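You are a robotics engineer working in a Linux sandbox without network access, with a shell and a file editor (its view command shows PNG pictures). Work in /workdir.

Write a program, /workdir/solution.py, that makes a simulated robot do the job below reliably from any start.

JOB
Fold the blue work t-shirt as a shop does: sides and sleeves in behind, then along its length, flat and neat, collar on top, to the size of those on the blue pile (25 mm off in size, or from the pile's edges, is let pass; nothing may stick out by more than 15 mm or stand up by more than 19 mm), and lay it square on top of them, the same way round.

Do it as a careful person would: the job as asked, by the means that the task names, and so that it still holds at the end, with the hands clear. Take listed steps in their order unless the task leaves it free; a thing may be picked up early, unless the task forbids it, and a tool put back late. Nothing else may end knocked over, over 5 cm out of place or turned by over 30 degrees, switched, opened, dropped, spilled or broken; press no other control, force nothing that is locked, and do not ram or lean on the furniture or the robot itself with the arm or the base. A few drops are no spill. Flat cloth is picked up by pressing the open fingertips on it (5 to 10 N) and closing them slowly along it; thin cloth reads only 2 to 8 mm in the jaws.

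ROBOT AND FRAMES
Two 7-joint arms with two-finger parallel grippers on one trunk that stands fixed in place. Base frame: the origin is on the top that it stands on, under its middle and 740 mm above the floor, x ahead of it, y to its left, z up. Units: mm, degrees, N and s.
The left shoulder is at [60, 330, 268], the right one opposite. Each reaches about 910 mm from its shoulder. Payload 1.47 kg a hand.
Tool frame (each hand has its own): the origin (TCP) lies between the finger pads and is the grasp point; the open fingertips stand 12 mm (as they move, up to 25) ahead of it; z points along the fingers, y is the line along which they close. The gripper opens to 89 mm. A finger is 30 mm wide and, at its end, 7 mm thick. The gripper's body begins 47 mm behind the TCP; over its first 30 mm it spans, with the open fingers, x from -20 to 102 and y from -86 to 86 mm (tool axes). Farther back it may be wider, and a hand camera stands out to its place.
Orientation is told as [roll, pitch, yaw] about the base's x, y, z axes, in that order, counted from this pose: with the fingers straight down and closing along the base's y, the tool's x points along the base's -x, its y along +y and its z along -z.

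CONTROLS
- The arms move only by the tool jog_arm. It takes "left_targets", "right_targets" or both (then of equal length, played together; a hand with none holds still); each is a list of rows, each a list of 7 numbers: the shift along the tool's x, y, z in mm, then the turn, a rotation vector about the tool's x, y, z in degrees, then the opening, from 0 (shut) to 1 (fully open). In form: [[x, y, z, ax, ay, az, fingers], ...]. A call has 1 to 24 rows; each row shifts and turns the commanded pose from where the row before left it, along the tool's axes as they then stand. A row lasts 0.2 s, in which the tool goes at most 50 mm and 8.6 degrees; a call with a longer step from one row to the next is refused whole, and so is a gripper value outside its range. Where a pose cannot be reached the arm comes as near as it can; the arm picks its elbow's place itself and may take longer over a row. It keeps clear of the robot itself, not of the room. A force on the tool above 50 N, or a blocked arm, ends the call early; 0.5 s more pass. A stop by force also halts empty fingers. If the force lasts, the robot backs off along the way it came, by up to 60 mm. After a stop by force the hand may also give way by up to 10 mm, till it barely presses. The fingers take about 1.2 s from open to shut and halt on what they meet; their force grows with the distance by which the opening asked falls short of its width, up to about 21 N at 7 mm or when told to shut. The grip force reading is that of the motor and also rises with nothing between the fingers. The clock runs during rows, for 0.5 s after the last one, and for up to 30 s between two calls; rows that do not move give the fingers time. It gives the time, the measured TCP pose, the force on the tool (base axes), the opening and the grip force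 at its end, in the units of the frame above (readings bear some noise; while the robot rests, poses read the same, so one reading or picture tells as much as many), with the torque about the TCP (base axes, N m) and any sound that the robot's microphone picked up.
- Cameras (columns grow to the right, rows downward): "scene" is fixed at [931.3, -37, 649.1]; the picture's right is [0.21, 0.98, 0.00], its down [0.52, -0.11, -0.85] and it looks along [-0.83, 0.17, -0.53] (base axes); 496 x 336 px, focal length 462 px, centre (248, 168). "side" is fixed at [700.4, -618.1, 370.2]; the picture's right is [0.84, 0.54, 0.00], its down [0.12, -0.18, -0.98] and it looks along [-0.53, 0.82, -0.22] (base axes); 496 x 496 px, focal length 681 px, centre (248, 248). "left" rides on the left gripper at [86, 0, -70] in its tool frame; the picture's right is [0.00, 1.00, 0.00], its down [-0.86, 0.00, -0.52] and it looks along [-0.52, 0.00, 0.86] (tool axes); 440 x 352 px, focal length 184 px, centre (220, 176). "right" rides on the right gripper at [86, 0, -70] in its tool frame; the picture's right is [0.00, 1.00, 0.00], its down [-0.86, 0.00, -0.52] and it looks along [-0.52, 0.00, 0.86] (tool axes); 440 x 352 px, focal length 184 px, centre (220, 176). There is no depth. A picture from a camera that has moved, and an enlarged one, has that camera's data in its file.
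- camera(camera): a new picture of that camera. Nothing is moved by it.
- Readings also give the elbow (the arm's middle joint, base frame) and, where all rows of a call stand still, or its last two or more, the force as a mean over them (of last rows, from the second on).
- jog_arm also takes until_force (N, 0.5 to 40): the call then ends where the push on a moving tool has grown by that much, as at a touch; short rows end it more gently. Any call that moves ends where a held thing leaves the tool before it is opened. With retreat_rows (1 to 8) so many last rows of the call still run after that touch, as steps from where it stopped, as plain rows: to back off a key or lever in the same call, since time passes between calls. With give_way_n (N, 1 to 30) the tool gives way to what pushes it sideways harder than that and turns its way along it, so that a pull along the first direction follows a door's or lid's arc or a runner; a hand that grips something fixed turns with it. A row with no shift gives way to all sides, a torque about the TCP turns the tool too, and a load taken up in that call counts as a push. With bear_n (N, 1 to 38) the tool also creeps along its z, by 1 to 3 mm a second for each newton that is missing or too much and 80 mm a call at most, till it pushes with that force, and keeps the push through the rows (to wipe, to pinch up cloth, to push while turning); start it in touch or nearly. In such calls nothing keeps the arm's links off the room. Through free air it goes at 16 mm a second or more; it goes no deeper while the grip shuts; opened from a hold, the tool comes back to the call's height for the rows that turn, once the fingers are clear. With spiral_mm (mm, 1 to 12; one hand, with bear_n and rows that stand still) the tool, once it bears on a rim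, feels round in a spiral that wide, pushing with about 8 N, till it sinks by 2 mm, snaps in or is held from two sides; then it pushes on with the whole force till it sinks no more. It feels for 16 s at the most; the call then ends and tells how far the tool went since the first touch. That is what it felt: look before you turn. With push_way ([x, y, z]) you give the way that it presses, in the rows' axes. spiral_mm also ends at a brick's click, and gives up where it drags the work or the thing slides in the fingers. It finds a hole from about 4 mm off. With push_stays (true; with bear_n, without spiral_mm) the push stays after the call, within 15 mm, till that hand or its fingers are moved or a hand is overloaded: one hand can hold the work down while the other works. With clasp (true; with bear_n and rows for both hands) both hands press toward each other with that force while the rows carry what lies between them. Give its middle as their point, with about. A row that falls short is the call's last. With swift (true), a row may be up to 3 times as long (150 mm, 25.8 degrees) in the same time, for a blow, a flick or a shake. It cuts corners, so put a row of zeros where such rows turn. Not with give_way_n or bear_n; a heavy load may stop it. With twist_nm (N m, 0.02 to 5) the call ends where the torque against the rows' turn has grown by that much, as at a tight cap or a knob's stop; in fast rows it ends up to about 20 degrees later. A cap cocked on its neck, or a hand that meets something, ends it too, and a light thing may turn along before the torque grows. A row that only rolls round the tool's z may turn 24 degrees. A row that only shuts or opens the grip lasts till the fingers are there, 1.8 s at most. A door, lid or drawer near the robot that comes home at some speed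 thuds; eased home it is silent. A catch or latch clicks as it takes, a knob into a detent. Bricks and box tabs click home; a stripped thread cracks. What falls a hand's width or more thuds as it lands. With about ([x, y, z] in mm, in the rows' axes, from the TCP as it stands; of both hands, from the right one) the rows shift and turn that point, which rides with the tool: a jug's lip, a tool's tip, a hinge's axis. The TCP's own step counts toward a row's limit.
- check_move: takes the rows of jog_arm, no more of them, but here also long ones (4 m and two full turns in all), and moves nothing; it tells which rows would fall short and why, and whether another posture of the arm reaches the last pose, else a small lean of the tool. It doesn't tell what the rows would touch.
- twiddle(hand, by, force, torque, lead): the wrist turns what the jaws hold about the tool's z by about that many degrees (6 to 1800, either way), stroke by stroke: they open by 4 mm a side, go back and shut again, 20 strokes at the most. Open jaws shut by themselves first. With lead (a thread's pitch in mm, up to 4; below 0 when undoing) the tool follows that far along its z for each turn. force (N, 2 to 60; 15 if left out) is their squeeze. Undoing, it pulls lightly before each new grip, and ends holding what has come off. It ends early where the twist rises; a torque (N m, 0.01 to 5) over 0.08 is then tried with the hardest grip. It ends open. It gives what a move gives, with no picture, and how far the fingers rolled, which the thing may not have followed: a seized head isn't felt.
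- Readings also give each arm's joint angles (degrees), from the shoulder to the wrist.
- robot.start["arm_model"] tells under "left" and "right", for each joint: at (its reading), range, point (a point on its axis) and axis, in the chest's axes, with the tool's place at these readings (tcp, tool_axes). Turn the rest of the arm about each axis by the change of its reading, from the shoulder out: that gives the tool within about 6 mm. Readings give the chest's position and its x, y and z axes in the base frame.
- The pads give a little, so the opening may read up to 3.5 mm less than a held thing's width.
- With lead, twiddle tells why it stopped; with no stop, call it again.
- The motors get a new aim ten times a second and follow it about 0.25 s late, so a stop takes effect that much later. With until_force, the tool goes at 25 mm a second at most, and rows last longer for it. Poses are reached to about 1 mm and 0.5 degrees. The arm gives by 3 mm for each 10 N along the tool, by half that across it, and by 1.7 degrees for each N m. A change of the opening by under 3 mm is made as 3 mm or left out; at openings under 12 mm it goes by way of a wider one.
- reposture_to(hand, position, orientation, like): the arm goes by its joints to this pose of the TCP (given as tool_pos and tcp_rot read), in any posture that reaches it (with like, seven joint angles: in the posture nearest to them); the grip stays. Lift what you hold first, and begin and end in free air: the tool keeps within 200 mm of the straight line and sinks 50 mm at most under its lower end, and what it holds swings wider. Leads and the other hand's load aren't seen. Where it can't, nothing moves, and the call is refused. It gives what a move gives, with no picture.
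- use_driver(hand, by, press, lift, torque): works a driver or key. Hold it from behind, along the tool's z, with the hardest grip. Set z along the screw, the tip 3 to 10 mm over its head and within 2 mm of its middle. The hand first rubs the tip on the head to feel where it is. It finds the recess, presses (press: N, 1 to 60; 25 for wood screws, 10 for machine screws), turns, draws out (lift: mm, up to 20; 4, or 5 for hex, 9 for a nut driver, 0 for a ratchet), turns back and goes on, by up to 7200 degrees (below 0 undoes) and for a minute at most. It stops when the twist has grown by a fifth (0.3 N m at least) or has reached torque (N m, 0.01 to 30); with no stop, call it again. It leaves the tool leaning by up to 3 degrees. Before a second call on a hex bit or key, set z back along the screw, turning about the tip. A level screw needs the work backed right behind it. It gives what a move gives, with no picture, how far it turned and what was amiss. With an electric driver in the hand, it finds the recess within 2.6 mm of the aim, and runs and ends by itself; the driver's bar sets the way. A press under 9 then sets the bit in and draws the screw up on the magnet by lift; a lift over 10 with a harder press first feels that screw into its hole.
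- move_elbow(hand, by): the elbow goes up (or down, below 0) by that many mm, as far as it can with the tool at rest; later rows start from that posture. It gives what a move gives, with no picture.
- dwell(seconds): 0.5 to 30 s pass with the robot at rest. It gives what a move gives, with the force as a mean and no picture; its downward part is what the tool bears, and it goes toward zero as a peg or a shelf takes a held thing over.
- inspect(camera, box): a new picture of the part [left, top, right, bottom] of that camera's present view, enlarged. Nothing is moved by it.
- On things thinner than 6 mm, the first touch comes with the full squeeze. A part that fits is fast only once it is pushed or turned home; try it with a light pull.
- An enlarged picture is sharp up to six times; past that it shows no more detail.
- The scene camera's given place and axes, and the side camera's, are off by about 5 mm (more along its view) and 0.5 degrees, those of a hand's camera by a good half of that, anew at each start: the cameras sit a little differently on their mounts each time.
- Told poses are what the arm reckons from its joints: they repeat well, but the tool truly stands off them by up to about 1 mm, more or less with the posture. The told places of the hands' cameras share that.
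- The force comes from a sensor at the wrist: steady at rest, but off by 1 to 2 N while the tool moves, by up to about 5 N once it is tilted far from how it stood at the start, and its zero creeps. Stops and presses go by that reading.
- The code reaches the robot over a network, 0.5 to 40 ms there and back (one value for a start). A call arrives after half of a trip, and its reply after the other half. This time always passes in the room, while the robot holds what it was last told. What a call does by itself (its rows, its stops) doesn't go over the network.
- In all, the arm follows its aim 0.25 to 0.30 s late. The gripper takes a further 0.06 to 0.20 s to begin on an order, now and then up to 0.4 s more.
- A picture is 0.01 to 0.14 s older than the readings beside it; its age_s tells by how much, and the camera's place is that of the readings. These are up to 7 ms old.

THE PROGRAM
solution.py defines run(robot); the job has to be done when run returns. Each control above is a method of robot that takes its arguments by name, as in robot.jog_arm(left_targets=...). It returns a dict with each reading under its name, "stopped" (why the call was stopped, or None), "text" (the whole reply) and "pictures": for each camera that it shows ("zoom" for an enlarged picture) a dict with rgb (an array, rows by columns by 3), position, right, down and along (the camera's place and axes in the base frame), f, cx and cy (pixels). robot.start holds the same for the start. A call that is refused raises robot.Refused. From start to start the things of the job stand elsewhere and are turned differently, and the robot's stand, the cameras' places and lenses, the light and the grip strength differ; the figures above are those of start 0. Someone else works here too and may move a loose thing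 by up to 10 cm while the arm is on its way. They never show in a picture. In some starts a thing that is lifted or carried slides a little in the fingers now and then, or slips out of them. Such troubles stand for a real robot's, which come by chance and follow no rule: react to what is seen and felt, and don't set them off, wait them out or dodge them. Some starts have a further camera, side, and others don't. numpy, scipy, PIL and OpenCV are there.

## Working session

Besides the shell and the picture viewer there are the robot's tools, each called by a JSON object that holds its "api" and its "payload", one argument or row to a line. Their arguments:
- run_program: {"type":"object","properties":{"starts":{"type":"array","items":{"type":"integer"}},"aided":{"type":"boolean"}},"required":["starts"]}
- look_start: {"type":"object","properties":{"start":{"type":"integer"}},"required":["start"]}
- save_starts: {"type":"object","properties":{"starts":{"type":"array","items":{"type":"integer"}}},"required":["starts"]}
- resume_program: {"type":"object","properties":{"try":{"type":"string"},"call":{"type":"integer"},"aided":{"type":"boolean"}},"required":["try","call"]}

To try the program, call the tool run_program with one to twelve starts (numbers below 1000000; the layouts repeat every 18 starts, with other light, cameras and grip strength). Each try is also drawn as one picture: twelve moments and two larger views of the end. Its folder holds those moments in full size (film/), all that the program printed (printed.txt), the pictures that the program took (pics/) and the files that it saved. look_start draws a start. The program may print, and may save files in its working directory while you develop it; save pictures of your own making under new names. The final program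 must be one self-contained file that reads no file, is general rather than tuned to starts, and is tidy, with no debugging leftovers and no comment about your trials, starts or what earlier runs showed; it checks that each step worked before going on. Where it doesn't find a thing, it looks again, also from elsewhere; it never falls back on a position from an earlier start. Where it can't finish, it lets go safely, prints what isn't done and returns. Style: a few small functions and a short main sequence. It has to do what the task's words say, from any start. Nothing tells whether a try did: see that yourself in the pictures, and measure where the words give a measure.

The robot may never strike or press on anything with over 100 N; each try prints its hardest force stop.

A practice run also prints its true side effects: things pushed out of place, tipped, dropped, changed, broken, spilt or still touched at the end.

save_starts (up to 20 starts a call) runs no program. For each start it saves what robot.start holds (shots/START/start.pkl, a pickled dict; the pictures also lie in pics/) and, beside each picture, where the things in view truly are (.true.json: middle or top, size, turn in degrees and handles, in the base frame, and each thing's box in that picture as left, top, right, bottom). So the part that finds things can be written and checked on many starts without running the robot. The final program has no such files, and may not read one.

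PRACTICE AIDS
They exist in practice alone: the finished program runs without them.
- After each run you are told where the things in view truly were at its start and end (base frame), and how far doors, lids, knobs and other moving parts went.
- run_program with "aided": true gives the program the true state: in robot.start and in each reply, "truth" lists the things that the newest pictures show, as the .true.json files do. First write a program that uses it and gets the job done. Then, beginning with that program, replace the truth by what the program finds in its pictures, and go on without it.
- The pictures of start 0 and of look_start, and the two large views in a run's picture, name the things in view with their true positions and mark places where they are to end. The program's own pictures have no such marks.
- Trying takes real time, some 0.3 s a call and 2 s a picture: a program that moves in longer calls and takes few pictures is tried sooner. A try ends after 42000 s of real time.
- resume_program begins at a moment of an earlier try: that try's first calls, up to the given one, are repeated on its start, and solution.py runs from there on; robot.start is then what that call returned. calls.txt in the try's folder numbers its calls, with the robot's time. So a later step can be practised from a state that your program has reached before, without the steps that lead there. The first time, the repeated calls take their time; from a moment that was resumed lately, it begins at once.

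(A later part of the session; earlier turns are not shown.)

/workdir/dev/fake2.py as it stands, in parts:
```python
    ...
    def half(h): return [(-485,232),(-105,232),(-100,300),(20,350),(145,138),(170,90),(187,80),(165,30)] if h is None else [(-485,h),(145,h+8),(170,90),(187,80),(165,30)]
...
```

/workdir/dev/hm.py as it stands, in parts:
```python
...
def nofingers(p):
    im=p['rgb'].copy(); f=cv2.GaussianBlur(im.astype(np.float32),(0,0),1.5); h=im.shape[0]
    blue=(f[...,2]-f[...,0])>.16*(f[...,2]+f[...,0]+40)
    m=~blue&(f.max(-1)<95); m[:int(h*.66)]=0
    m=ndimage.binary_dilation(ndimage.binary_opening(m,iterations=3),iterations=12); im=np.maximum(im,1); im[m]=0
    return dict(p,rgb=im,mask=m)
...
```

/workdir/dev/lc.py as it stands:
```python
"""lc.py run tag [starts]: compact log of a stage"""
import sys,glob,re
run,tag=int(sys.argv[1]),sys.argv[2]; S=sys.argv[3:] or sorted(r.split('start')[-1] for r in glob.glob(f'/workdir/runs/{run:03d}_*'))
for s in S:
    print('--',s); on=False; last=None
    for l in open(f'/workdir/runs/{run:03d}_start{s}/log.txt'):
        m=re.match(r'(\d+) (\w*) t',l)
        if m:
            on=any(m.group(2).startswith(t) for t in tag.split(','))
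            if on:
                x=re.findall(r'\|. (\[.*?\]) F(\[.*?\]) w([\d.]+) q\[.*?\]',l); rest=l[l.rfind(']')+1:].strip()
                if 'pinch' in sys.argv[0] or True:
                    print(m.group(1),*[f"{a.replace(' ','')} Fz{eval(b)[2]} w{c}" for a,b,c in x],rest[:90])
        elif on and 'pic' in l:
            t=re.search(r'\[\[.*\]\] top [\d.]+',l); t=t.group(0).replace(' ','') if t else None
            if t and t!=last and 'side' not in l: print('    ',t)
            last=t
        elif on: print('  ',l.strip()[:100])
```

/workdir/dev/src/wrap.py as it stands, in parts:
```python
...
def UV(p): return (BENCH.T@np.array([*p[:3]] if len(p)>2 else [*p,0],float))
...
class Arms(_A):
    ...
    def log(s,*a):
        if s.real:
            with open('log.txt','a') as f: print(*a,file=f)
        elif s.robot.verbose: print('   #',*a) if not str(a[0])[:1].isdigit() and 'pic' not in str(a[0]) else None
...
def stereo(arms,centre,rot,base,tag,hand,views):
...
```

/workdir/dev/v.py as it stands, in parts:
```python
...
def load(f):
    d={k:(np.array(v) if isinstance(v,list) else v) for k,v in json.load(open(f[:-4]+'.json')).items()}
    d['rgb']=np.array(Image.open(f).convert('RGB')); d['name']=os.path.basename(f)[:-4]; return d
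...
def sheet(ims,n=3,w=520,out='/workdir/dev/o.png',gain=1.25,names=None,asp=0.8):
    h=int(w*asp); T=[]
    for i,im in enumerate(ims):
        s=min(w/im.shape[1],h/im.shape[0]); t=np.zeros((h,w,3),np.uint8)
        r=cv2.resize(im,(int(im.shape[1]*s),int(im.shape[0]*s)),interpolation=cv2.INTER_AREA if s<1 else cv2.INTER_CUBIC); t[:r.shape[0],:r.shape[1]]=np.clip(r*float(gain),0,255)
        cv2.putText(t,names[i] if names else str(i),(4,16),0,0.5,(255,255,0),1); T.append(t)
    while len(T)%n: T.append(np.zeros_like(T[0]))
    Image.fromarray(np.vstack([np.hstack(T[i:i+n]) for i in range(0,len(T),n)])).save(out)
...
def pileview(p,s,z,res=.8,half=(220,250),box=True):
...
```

View /workdir/dev/o.png

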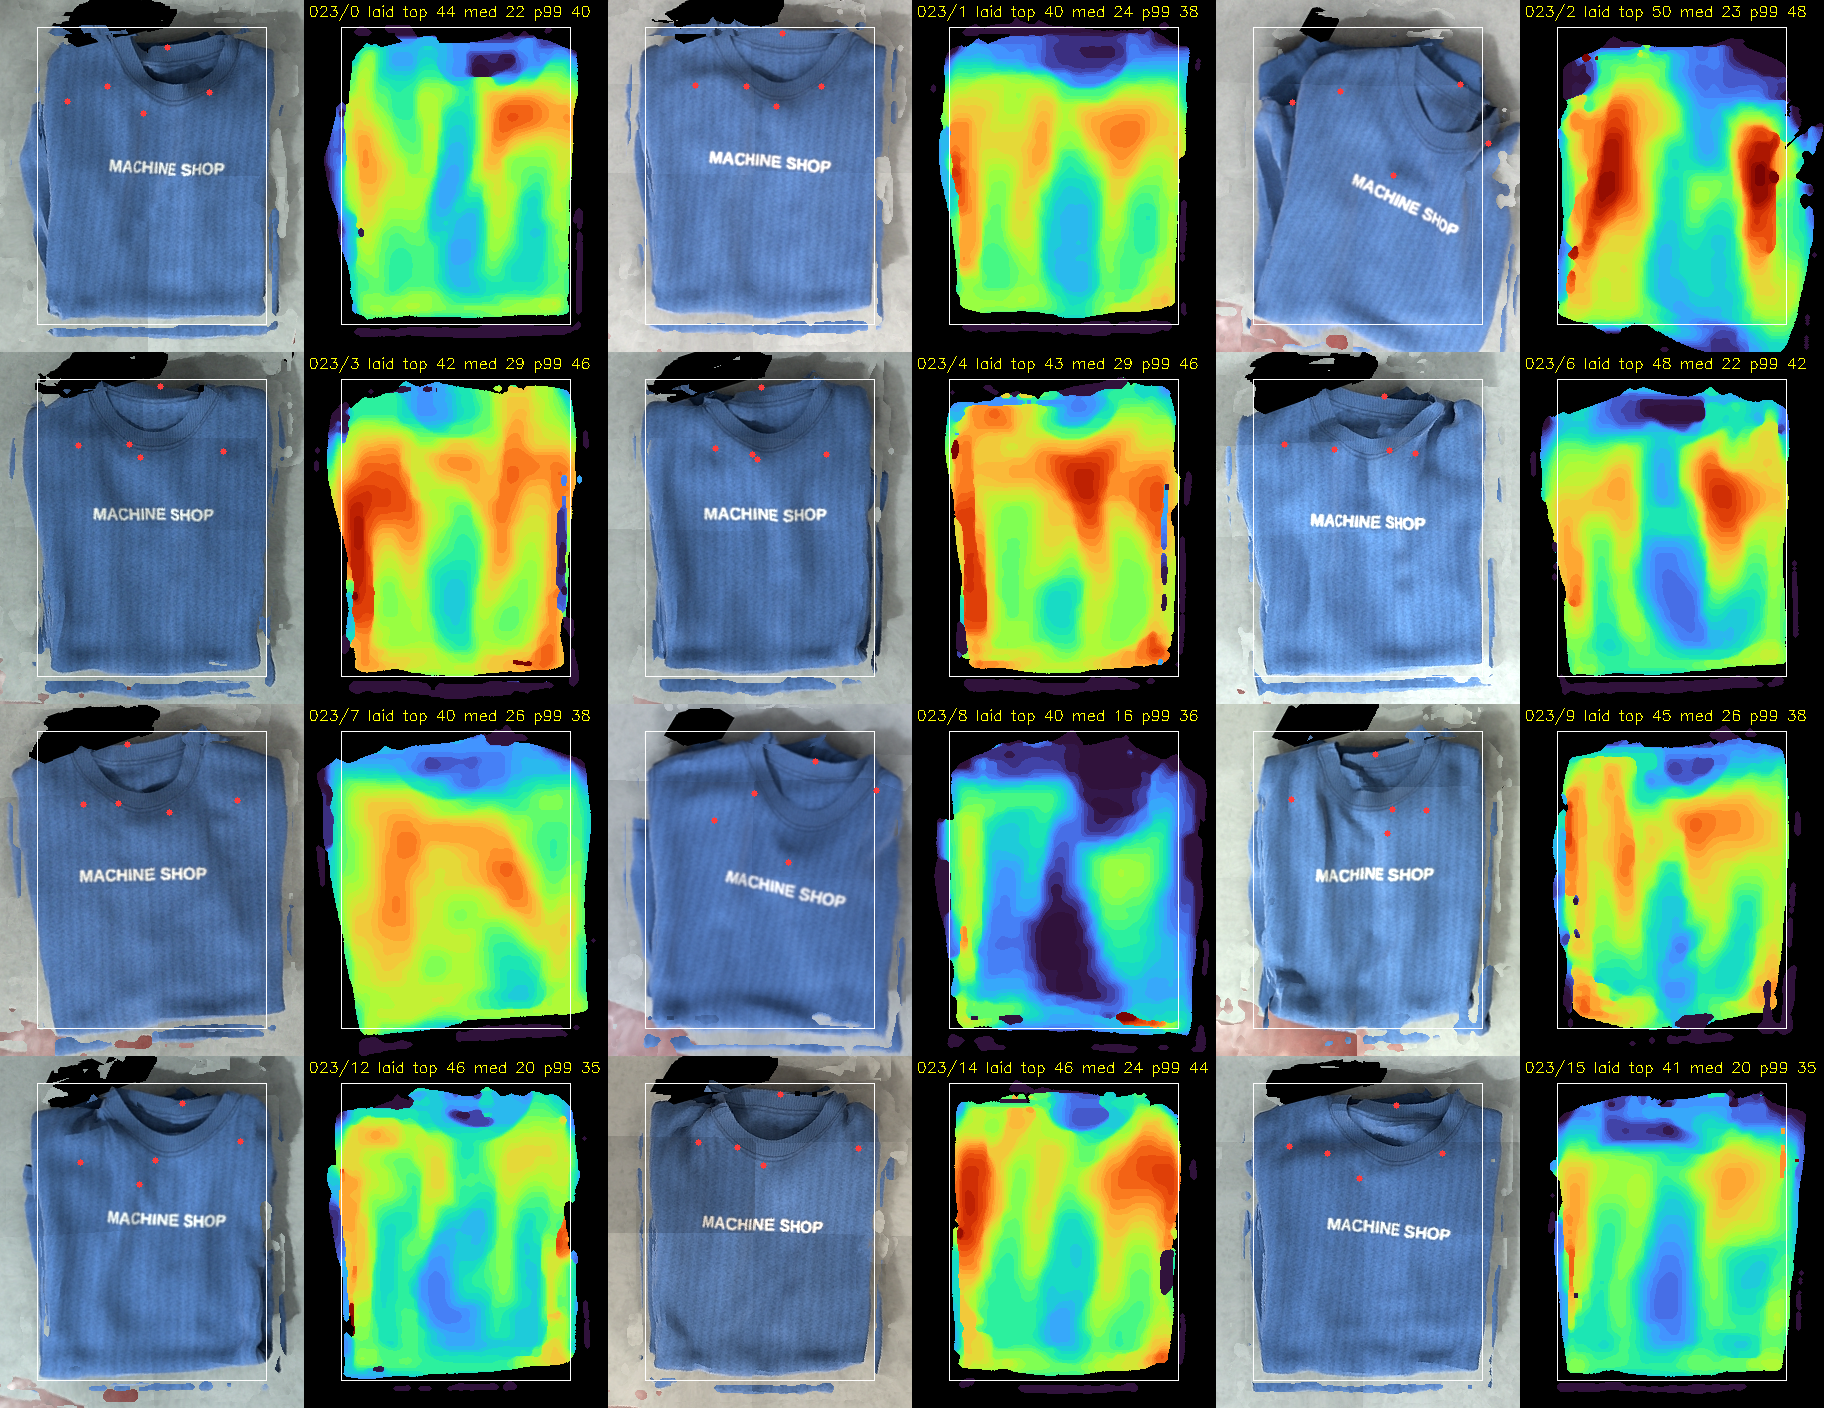

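```bash
cd /workdir/dev; cat > me.py <<'E'
"""me.py run [tag]: outline of the finished package in the pile's frame"""
from hm import *
def outline(S,z=50):
    pile=(*S['centre'],S['rot']); half=(220,240); Z=[nofingers(p) for p in S['Z']]
    X,Y=np.meshgrid(np.arange(-half[0],half[0],1.),np.arange(half[1],-half[1],-1.))
    a=np.radians(pile[2]); best=np.full(X.shape,1e9); col=np.zeros(X.shape+(3,),np.float32)
    for p in Z:
        im=pileview(dict(p,rgb=p['rgb'].astype(np.float32)),pile,z,1.,half,False)
        d=UV(p['position'])[:2]-S['centre']; cx,cy=d@(np.cos(a),np.sin(a)),d@(-np.sin(a),np.cos(a))
        dist=np.hypot(X-cx,Y-cy)+1e4*(cv2.erode(im.sum(-1),np.ones((5,5)))<3); k=dist<best; col[k]=im[k]; best[k]=dist[k]
    f=cv2.GaussianBlur(col,(0,0),1); blue=(f[...,2]-f[...,0])>.16*(f[...,2]+f[...,0]+40)
    lab,_=ndimage.label(ndimage.binary_opening(blue,iterations=3)); m=ndimage.binary_fill_holes(lab==1+np.argmax(np.bincount(lab.ravel())[1:]))
    return col,m,X,Y
if __name__=='__main__':
    tag=sys.argv[2] if len(sys.argv)>2 else 'end'; ims=[];names=[]
    for r in sorted(glob.glob(f'/workdir/runs/{int(sys.argv[1]):03d}_*/stereo.pkl'),key=lambda r:int(r.split('start')[-1].split('/')[0])):
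        s=r.split('start')[-1].split('/')[0]
        for S in pickle.load(open(r,'rb')):
            if S['tag']!=tag: continue
            col,m,X,Y=outline(S); x,y=X[m],Y[m]; a=np.radians(S['rot']); w=S['work']
            o=f"{s:4s} W{x.max()-x.min():.0f} [{x.min():.0f},{x.max():.0f}] L{y.max()-y.min():.0f} [{y.min():.0f},{y.max():.0f}] |"
            for yy in (-155,-90,-20,50,110):
                k=np.abs(y-yy)<3; o+=f" {x[k].min():.0f}/{x[k].max():.0f}"
            o+=' | fold'+''.join(f" {y[np.abs(x-xx)<3].min():.0f}" for xx in (-100,0,100))
            if w:
                K=[UV(k[:2])-S['centre'] for k in w['corners']+[w['neck']]]
                o+=' |'+''.join(f" ({d@(np.cos(a),np.sin(a)):.0f},{d@(-np.sin(a),np.cos(a)):.0f})" for d in K)+f" top {w['top_z']-39:.0f}"
            print(o); im=np.clip(col*1.3,0,255).astype(np.uint8); cv2.rectangle(im,(220-143,240-186),(220+143,240+186),(255,255,255),1); ims.append(im); names.append(s)
    sheet(ims,4,440,names=names,asp=480/440,gain=1)
E
python3 me.py 23; for s in 0 1 2 3 4 6 7 8 9 12 14 15; do echo -n "$s: "; python3 lc.py 023 lay_on_pile $s | awk 'NR>=6 && /w[0-9]\.[0-9]/' | head -4 | grep -o 'w[0-9.]*' | tr '\n' ' '; grep -h "DRAPE" ../runs/023_start$s/log.txt | cut -c1-16; done
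```

```text
0    W315 [-161,154] L368 [-182,186] | -133/142 -147/145 -153/145 -156/152 -142/153 | fold -179 -182 -177 | (144,-169) (155,156) (-138,148) (-134,-174) (21,163) top 32
1    W314 [-157,157] L371 [-177,194] | -133/143 -138/144 -151/147 -155/154 -155/153 | fold -174 -176 -171 | (138,-167) (155,161) (-144,154) (-132,-174) (24,178) top 33
2    W344 [-145,199] L402 [-226,176] | -143/165 -141/176 -141/172 -143/199 -134/139 | fold -190 -203 -222 | (127,-238) (217,53) (-63,149) (-146,-167) (118,116) top 38
3    W317 [-163,154] L372 [-189,183] | -138/140 -138/142 -150/145 -162/152 -158/153 | fold -185 -189 -184 | (136,-169) (142,171) (-153,149) (-133,-172) (10,173) top 31
4    W303 [-156,147] L386 [-186,200] | -132/143 -131/142 -138/145 -151/145 -155/137 | fold -185 -184 -177 | (140,-166) (131,175) (-146,153) (-120,-175) (-3,177) top 33
6    W315 [-168,147] L362 [-182,180] | -143/135 -148/137 -155/140 -167/145 -162/146 | fold -178 -181 -175 | (136,-169) (144,162) (-155,146) (-139,-171) (21,168) top 33
7    W336 [-168,168] L391 [-197,194] | -128/166 -141/164 -155/164 -163/168 -163/164 | fold -197 -185 -176 | (165,-162) (155,148) (-175,138) (-121,-198) (-31,171) top 32
8    W326 [-157,169] L377 [-191,186] | -139/158 -149/161 -153/166 -156/162 -144/169 | fold -184 -187 -190 | (157,-192) (174,130) (-139,137) (-133,-187) (68,149) top 33
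9    W298 [-150,148] L380 [-190,190] | -130/137 -136/142 -147/146 -150/148 -140/145 | fold -186 -184 -171 | (139,-163) (139,163) (-132,147) (-120,-175) (9,158) top 37
12   W313 [-154,159] L364 [-176,188] | -150/137 -145/147 -148/149 -154/154 -146/159 | fold -171 -174 -174 | (140,-169) (151,158) (-135,161) (-147,-164) (48,164) top 34
14   W296 [-145,151] L362 [-182,180] | -134/137 -140/140 -141/141 -143/149 -143/150 | fold -177 -181 -176 | (135,-172) (145,148) (-135,160) (-135,-167) (25,172) top 35
15   W309 [-150,159] L362 [-182,180] | -136/142 -141/149 -148/153 -145/156 -146/157 | fold -179 -180 -175 | (137,-177) (166,149) (-142,146) (-137,-175) (34,164) top 31
0: w7.0 w7.4 w7.0 w6.6 w7.0 w6.2 w7.0 w6.6 DRAPE span 138 [
1: w6.8 w6.8 w6.8 w6.5 w6.8 w6.5 w6.8 w6.5 DRAPE span 144 [
2: w6.5 w7.6 w22.4 w7.6 w71.6 w7.6 w6.5 w7.6 DRAPE span 153 [
3: w7.2 w7.2 w6.8 w6.8 w6.8 w6.8 w6.8 w6.8 DRAPE span 137 [
4: w7.6 w7.3 w6.7 w6.7 w6.7 w6.7 w6.7 w6.7 DRAPE span 132 [
6: w7.6 w7.2 w7.2 w6.5 w7.2 w6.5 w7.6 w6.8 DRAPE span 144 [
7: w7.2 w9.6 w6.8 w8.4 w6.4 w8.4 w6.4 w8.8 DRAPE span 174 [
8: w6.0 w6.5 w7.1 w8.0 w7.1 w7.7 w7.1 w7.7 DRAPE span 166 [
9: w7.2 w6.5 w7.2 w22.3 w7.2 w70.8 w7.2 w8.4 DRAPE span 113 [
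12: w7.5 w6.9 w7.2 w6.3 w7.2 w6.0 w7.2 w6.3 DRAPE span 152 [
14: w7.3 w7.3 w6.8 w6.4 w6.4 w6.4 w6.4 w6.4 DRAPE span 135 [
15: w7.5 w8.1 w6.8 w6.8 w6.8 w6.8 w6.8 w6.8 DRAPE span 146 [
```

```bash
cd /workdir/runs; grep -l "left the tool\|slipped" */log.txt | while read f; do echo "$f: $(grep -h 'left the tool\|TROUBLE' $f | sed 's/|.*\] *//' | cut -c1-110 | head -3 | tr '\n' ';')"; done; ls -d 0{14,15,16,17,18,19,20}_* | tr '\n' ' '; cd ../dev; python3 me.py 23 laid
```

```text
011_start4/log.txt: 71 D lift t116.2 r2527 stopped in row 7 (left hand): the held thing left the tool; the commanded pose is now t;
017_start0/log.txt: TROUBLE fold_front_side the side was not caught;TROUBLE fold_front_side the cloth slipped out of the fingers;
018_start8/log.txt: 48 fold_front_side t110.1 r1446 stopped in row 4 (left hand): the held thing left the tool; the commanded pose;TROUBLE fold_front_side stopped in row 4 (left hand): the held thing left the tool; the commanded pose is now ;TROUBLE fold_front_side the side was not caught;
020_start182/log.txt: 103 lay_on_pile t173.7 r2337 stopped in row 4 (right hand): the held thing left the tool; the commanded pose i;TROUBLE lay_on_pile stopped in row 4 (right hand): the held thing left the tool; the commanded pose is now the;
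020_start191/log.txt: TROUBLE fold_length the shoulders were not caught;116 lay_on_pile t206.5 r2410 stopped in row 23 (left hand): the held thing left the tool; the commanded pose i;TROUBLE lay_on_pile stopped in row 23 (left hand): the held thing left the tool; the commanded pose is now the;
021_start1/log.txt: 141 push_pile t235.2 r3494 stopped in row 3 (left hand): the held thing left the tool; the commanded pose is n;TROUBLE push_pile stopped in row 3 (left hand): the held thing left the tool; the commanded pose is now the me;
021_start12/log.txt: 6 push_pile t10.2 r14 stopped in row 3 (left hand): the held thing left the tool; the commanded pose is now th;TROUBLE push_pile stopped in row 3 (left hand): the held thing left the tool; the commanded pose is now the me;
021_start15/log.txt: 139 push_pile t217.8 r3290 stopped in row 3 (left hand): the held thing left the tool; the commanded pose is n;TROUBLE push_pile stopped in row 3 (left hand): the held thing left the tool; the commanded pose is now the me;
021_start7/log.txt: TROUBLE lay_on_pile the cloth slipped out of the fingers;
021_start8/log.txt: 142 push_pile t247.9 r3782 stopped in row 2 (left hand): the held thing left the tool; the commanded pose is n;TROUBLE push_pile stopped in row 2 (left hand): the held thing left the tool; the commanded pose is now the me;
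021_start9/log.txt: 138 push_pile t226.2 r3638 stopped in row 6 (left hand): the held thing left the tool; the commanded pose is n;TROUBLE push_pile stopped in row 6 (left hand): the held thing left the tool; the commanded pose is now the me;
022_start0/log.txt: 6 push_pile t10.6 r10 stopped in row 1 (left hand): the held thing left the tool; the commanded pose is now th;
014_start7 015_start7 016_start7 017_start0 017_start10 017_start12 017_start13 017_start16 017_start2 017_start3 017_start4 017_start5 017_start6 017_start7 017_start9 018_start0 018_start1 018_start11 018_start14 018_start15 018_start16 018_start2 018_start3 018_start4 018_start7 018_start8 018_start9 019_start9 020_start180 020_start181 020_start182 020_start183 020_start184 020_start186 020_start187 020_start188 020_start189 020_start190 020_start191 020_start193 0    W317 [-162,155] L365 [-181,184] | -131/140 -142/143 -156/145 -155/152 -136/155 | fold -180 -179 -178 | (142,-168) (150,156) (-123,154) (-131,-174) (19,161) top 44
1    W313 [-157,156] L371 [-178,193] | -133/142 -140/143 -151/148 -156/156 -152/153 | fold -174 -178 -175 | (136,-164) (157,158) (-140,160) (-131,-172) (28,178) top 40
2    W329 [-145,184] L406 [-230,176] | -143/164 -140/174 -139/172 -142/183 -134/139 | fold -189 -203 -226 | (137,-232) (195,64) (-132,96) (-145,-166) (116,114) top 50
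3    W319 [-163,156] L374 [-190,184] | -138/139 -137/141 -145/146 -162/155 -159/153 | fold -189 -190 -188 | (133,-170) (141,171) (-152,149) (-127,-172) (11,177) top 42
4    W301 [-151,150] L383 [-186,197] | -132/137 -131/141 -138/143 -146/149 -151/141 | fold -186 -186 -181 | (136,-164) (126,177) (-142,152) (-113,-177) (2,176) top 43
6    W315 [-165,150] L363 [-187,176] | -133/145 -137/143 -151/142 -165/149 -163/146 | fold -187 -183 -177 | (146,-165) (146,152) (-157,140) (-127,-178) (21,165) top 48
7    W338 [-169,169] L391 [-198,193] | -129/167 -142/164 -154/163 -163/167 -165/165 | fold -198 -181 -174 | (165,-162) (160,149) (-175,139) (-122,-196) (-31,170) top 40
8    W328 [-158,170] L379 [-193,186] | -137/158 -145/161 -155/166 -157/162 -141/170 | fold -187 -185 -192 | (157,-192) (178,122) (-134,141) (-130,-185) (70,148) top 40
9    W299 [-150,149] L379 [-191,188] | -132/135 -135/140 -148/145 -149/149 -139/146 | fold -183 -185 -172 | (134,-157) (138,163) (-129,152) (-119,-166) (9,157) top 45
12   W315 [-162,153] L364 [-182,182] | -140/148 -141/151 -149/148 -157/149 -153/151 | fold -182 -178 -173 | (149,-158) (135,163) (-145,146) (-137,-180) (38,161) top 46
14   W295 [-142,153] L362 [-182,180] | -135/137 -140/139 -141/142 -142/152 -140/149 | fold -177 -181 -178 | (133,-164) (144,146) (-131,160) (-132,-166) (25,172) top 46
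15   W316 [-153,163] L360 [-181,179] | -135/142 -140/150 -146/154 -143/157 -144/162 | fold -179 -181 -177 | (136,-174) (165,148) (-137,148) (-132,-175) (36,158) top 41
```

```bash
cd /workdir/dev; for a in "018 fold_front_side 8" "020 lay_on_pile 182" "020 lay_on_pile 191" "021 lay_on_pile 7" "017 fold_front_side 0"; do python3 lc.py $a | cut -c1-170 | head -32; done; grep -h "left the tool" ../runs/018_start8/log.txt | cut -c1-700
```

```text
-- 8
42 [554,104,314] Fz-0.5 w26.4 [-31,-319,120] Fz-0.4 w26.9 
43 [565,-146,120] Fz0.1 w26.4 [-30,-319,120] Fz-0.1 w26.9 
     [[-93,-161,2],[-30,-386,-39],[518,-387,-29],[462,-74,12],[557,-27,2]]top25.0
46 [566,-146,7] Fz-0.2 w35.5 [-31,-318,7] Fz-0.6 w35.2 
47 [567,-148,1] Fz7.9 w2.0 [-30,-318,5] Fz4.9 w4.1 
48 [568,-68,88] Fz0.2 w0.0 [-42,-247,90] Fz-0.5 w4.1 stopped in row 4 (left hand): the held thing left the tool; the commanded pose is now the 
   TROUBLE fold_front_side stopped in row 4 (left hand): the held thing left the tool; the commanded po
58 [554,104,314] Fz-0.5 w26.9 [39,-300,120] Fz-0.4 w27.2 
59 [560,-148,120] Fz0.2 w26.9 [40,-300,120] Fz-0.4 w27.2 
     [[-93,-164,2],[-68,-263,11],[475,-385,-35],[461,-81,13],[557,-41,2]]top33.0
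62 [559,-148,7] Fz0.5 w36.0 [40,-300,7] Fz-0.2 w36.0 
63 [560,-149,2] Fz6.3 w1.5 [41,-300,2] Fz9.7 w1.5 
   TROUBLE fold_front_side the side was not caught
-- 182
97 [197,-87,121] Fz-0.2 w88.7 [204,-320,314] Fz-0.1 w88.7 
98 [197,-87,120] Fz-0.2 w88.7 [197,-323,120] Fz-0.5 w88.7 
     [[163,-204,7],[170,-93,12],[203,-162,6],[148,-151,8],[203,-218,41]]top53.0
101 [198,-86,22] Fz0.0 w70.7 [197,-324,22] Fz-0.1 w71.1 
102 [189,-90,12] Fz13.8 w9.2 [193,-319,14] Fz5.9 w5.4 
103 [250,-86,118] Fz-0.7 w8.5 [248,-320,120] Fz-0.6 w0.0 stopped in row 4 (right hand): the held thing left the tool; the commanded pose is now the
     [[193,-166,17],[245,-81,96],[247,-153,63],[201,-120,41],[230,-210,75]]top139.0
   TROUBLE lay_on_pile stopped in row 4 (right hand): the held thing left the tool; the commanded pose 
-- 191
110 [164,-51,120] Fz-0.3 w88.3 [205,-319,314] Fz0.4 w88.8 
111 [164,-51,120] Fz-0.3 w88.3 [140,-314,120] Fz-0.1 w88.8 
     [[154,-209,8],[163,-47,12],[244,-73,16],[129,-216,1],[151,-200,17]]top48.0
114 [164,-51,22] Fz-0.2 w62.4 [140,-316,22] Fz0.4 w62.1 
115 [161,-75,18] Fz-0.2 w1.3 [144,-293,10] Fz6.4 w4.8 
116 [754,-247,324] Fz-0.2 w0.0 [531,-241,322] Fz-0.4 w4.5 stopped in row 23 (left hand): the held thing left the tool; the commanded pose is now the
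     [[360,-185,8],[437,-47,6],[651,-202,51],[567,-177,147],[584,-209,249]]top346.0
   TROUBLE lay_on_pile stopped in row 23 (left hand): the held thing left the tool; the commanded pose 
-- 7
103 [540,-200,199] Fz-0.1 w62.4 [204,-320,314] Fz0.5 w88.4 
   REFUSED reposture_to it found no way there; nothing moved
104 [540,-200,199] Fz-0.1 w62.4 [223,-192,152] Fz-1.4 w88.4 chest position: [0.0, 0.0
   REFUSED reposture_to it found no way there; nothing moved
105 [357,-222,151] Fz-0.3 w62.4 [222,-193,152] Fz-1.1 w88.4 right_wrist_fo
     [[-42,-260,2],[-11,-281,11],[506,-203,5],[469,-278,2],[580,-199,2]]top54.0
108 [335,-224,133] Fz0.1 w62.4 [222,-193,151] Fz-1.1 w81.6 right joints allow a turn
109 [334,-224,112] Fz-0.3 w0.0 [219,-201,142] Fz-1.2 w0.0 
110 [311,-227,99] Fz-0.5 w16.0 [219,-202,140] Fz-1.3 w16.0 right joints allow a turn
111 [315,-229,73] Fz0.0 w0.0 [211,-225,114] Fz-1.0 w0.0 
   DRAPE span 89 [(76, -3), (68, -4), (58, -4), (79, 11), (79, 24), (79, 31)]
112 [308,-235,81] Fz-0.4 w0.0 [212,-226,119] Fz-1.4 w0.0 right joints allow a t
   TROUBLE lay_on_pile the cloth slipped out of the fingers
-- 0
42 [554,104,314] Fz0.0 w26.9 [-65,-364,120] Fz-0.4 w26.5 
43 [532,-188,120] Fz0.1 w26.9 [-65,-364,120] Fz-0.6 w26.5 
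     [[-110,-208,2],[-66,-383,-103],[471,-404,-87],[443,-135,1],[523,-91,2]]top27.0
46 [532,-192,12] Fz8.5 w37.1 [-65,-362,7] Fz0.1 w35.5 
47 [533,-191,2] Fz8.1 w1.2 [-64,-363,6] Fz7.3 w2.7 
   TROUBLE fold_front_side the side was not caught
57 [554,104,314] Fz-0.2 w27.3 [-4,-347,120] Fz-0.3 w26.9 
58 [531,-187,119] Fz-0.3 w27.3 [-4,-347,120] Fz-0.1 w26.9 
     [[-109,-219,2],[-79,-305,5],[455,-389,-94],[443,-138,1],[525,-95,2]]top43.0
61 [532,-187,7] Fz-0.3 w35.1 [-3,-347,8] Fz-0.4 w35.5 
62 [533,-188,2] Fz7.3 w2.7 [-3,-348,3] Fz5.4 w1.6 
63 [531,-187,3] Fz3.6 w2.3 [-6,-347,4] Fz6.9 w0.0 
   TROUBLE fold_front_side the cloth slipped out of the fingers
48 fold_front_side t110.1 r1446 |l [568, -68, 88] F[-0.1, 0.1, 0.2] w0.0 q[-30, -3, 24, 141, 7, 45, 51] |r [-42, -247, 90] F[0.0, 0.0, -0.5] w4.1 q[50, -52, 8, 174, 6, 69, -9] stopped in row 4 (left hand): the held thing left the tool; the commanded pose is now the measured one 
TROUBLE fold_front_side stopped in row 4 (left hand): the held thing left the tool; the commanded pose is now the measured one
```

```bash
cd /workdir/dev; python3 - <<'E'
import glob,re,numpy as np
for f in sorted(glob.glob('/workdir/runs/02[0-3]_*/log.txt')+glob.glob('/workdir/runs/017_*/log.txt')):
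    P=[];Q=[]
    for l in open(f):
        if re.search(r'w[0-9]\.[0-9] ',l): break
        m=re.search(r'pic \d+ \w+ (\[\[.*\]\])',l)
        if m: P.append(np.array(eval(m.group(1))))
        m=re.search(r'pile\[(-?\d+), (-?\d+), 29',l)
        if m: Q.append(np.array(m.groups(),float))
    print(f.split('/')[-2],len(P),np.abs(P[-1]-P[0]).max() if P else '',(Q[-1]-Q[0]) if Q else '',end=' | ')
E
ls /workdir/runs/023_start0; head -5 /workdir/runs/023_start0/calls.txt; cat /workdir/runs/023_start0/printed.txt
```

```text
017_start0 4 0 [0. 0.] | 017_start10 4 0 [0. 0.] | 017_start12 4 0 [0. 0.] | 017_start13 4 0 [0. 0.] | 017_start16 4 0 [0. 0.] | 017_start2 4 0 [0. 0.] | 017_start3 4 0 [0. 0.] | 017_start4 4 0 [0. 0.] | 017_start5 4 0 [0. 0.] | 017_start6 4 0 [0. 0.] | 017_start7 4 0 [0. 0.] | 017_start9 4 0 [0. 0.] | 020_start180 5 0 [63.  3.] | 020_start181 4 0 [0. 0.] | 020_start182 4 0 [0. 0.] | 020_start183 4 0 [0. 0.] | 020_start184 5 0 [41.  8.] | 020_start186 4 0 [0. 0.] | 020_start187 4 0 [0. 0.] | 020_start188 4 0 [0. 0.] | 020_start189 4 0 [0. 0.] | 020_start190 5 0 [14. -1.] | 020_start191 4 0 [0. 0.] | 020_start193 4 0 [0. 0.] | 021_start0 5 0 [73. 19.] | 021_start1 4 0 [0. 0.] | 021_start12 1 0 [0. 0.] | 021_start14 4 0 [0. 0.] | 021_start15 4 0 [0. 0.] | 021_start2 4 0 [0. 0.] | 021_start3 4 0 [0. 0.] | 021_start4 5 0 [53. 16.] | 021_start6 4 0 [0. 0.] | 021_start7 4 0 [0. 0.] | 021_start8 4 0 [0. 0.] | 021_start9 4 0 [0. 0.] | 022_start0 5 0 [70. 12.] | 022_start1 4 0 [0. 0.] | 022_start12 5 0 [32.  1.] | 022_start14 4 0 [0. 0.] | 022_start15 4 0 [0. 0.] | 022_start2 4 0 [0. 0.] | 022_start3 4 0 [0. 0.] | 022_start4 5 0 [51. 11.] | 022_start6 4 0 [0. 0.] | 022_start7 4 0 [0. 0.] | 022_start8 4 0 [0. 0.] | 022_start9 4 0 [0. 0.] | 023_start0 5 0 [73. 12.]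 | 023_start1 4 0 [0. 0.] | 023_start12 5 0 [32.  1.] | 023_start14 4 0 [0. 0.] | 023_start15 4 0 [0. 0.] | 023_start2 4 0 [0. 0.] | 023_start3 4 0 [0. 0.] | 023_start4 5 0 [54. 13.] | 023_start6 4 0 [0. 0.] | 023_start7 4 0 [0. 0.] | 023_start8 4 0 [0. 0.] | 023_start9 4 0 [0. 0.] | calls.txt
film
film.png
log.txt
pics
printed.txt
solution.py
stereo.pkl
1 3.4 s reposture_to
2 3.4 s camera
3 5.5 s reposture_to
4 7.3 s jog_arm
5 10.0 s jog_arm
over [11. 11. 31. 15.] (array([712.95358952, -63.37436457]), np.float64(-77.30901336554135))
```

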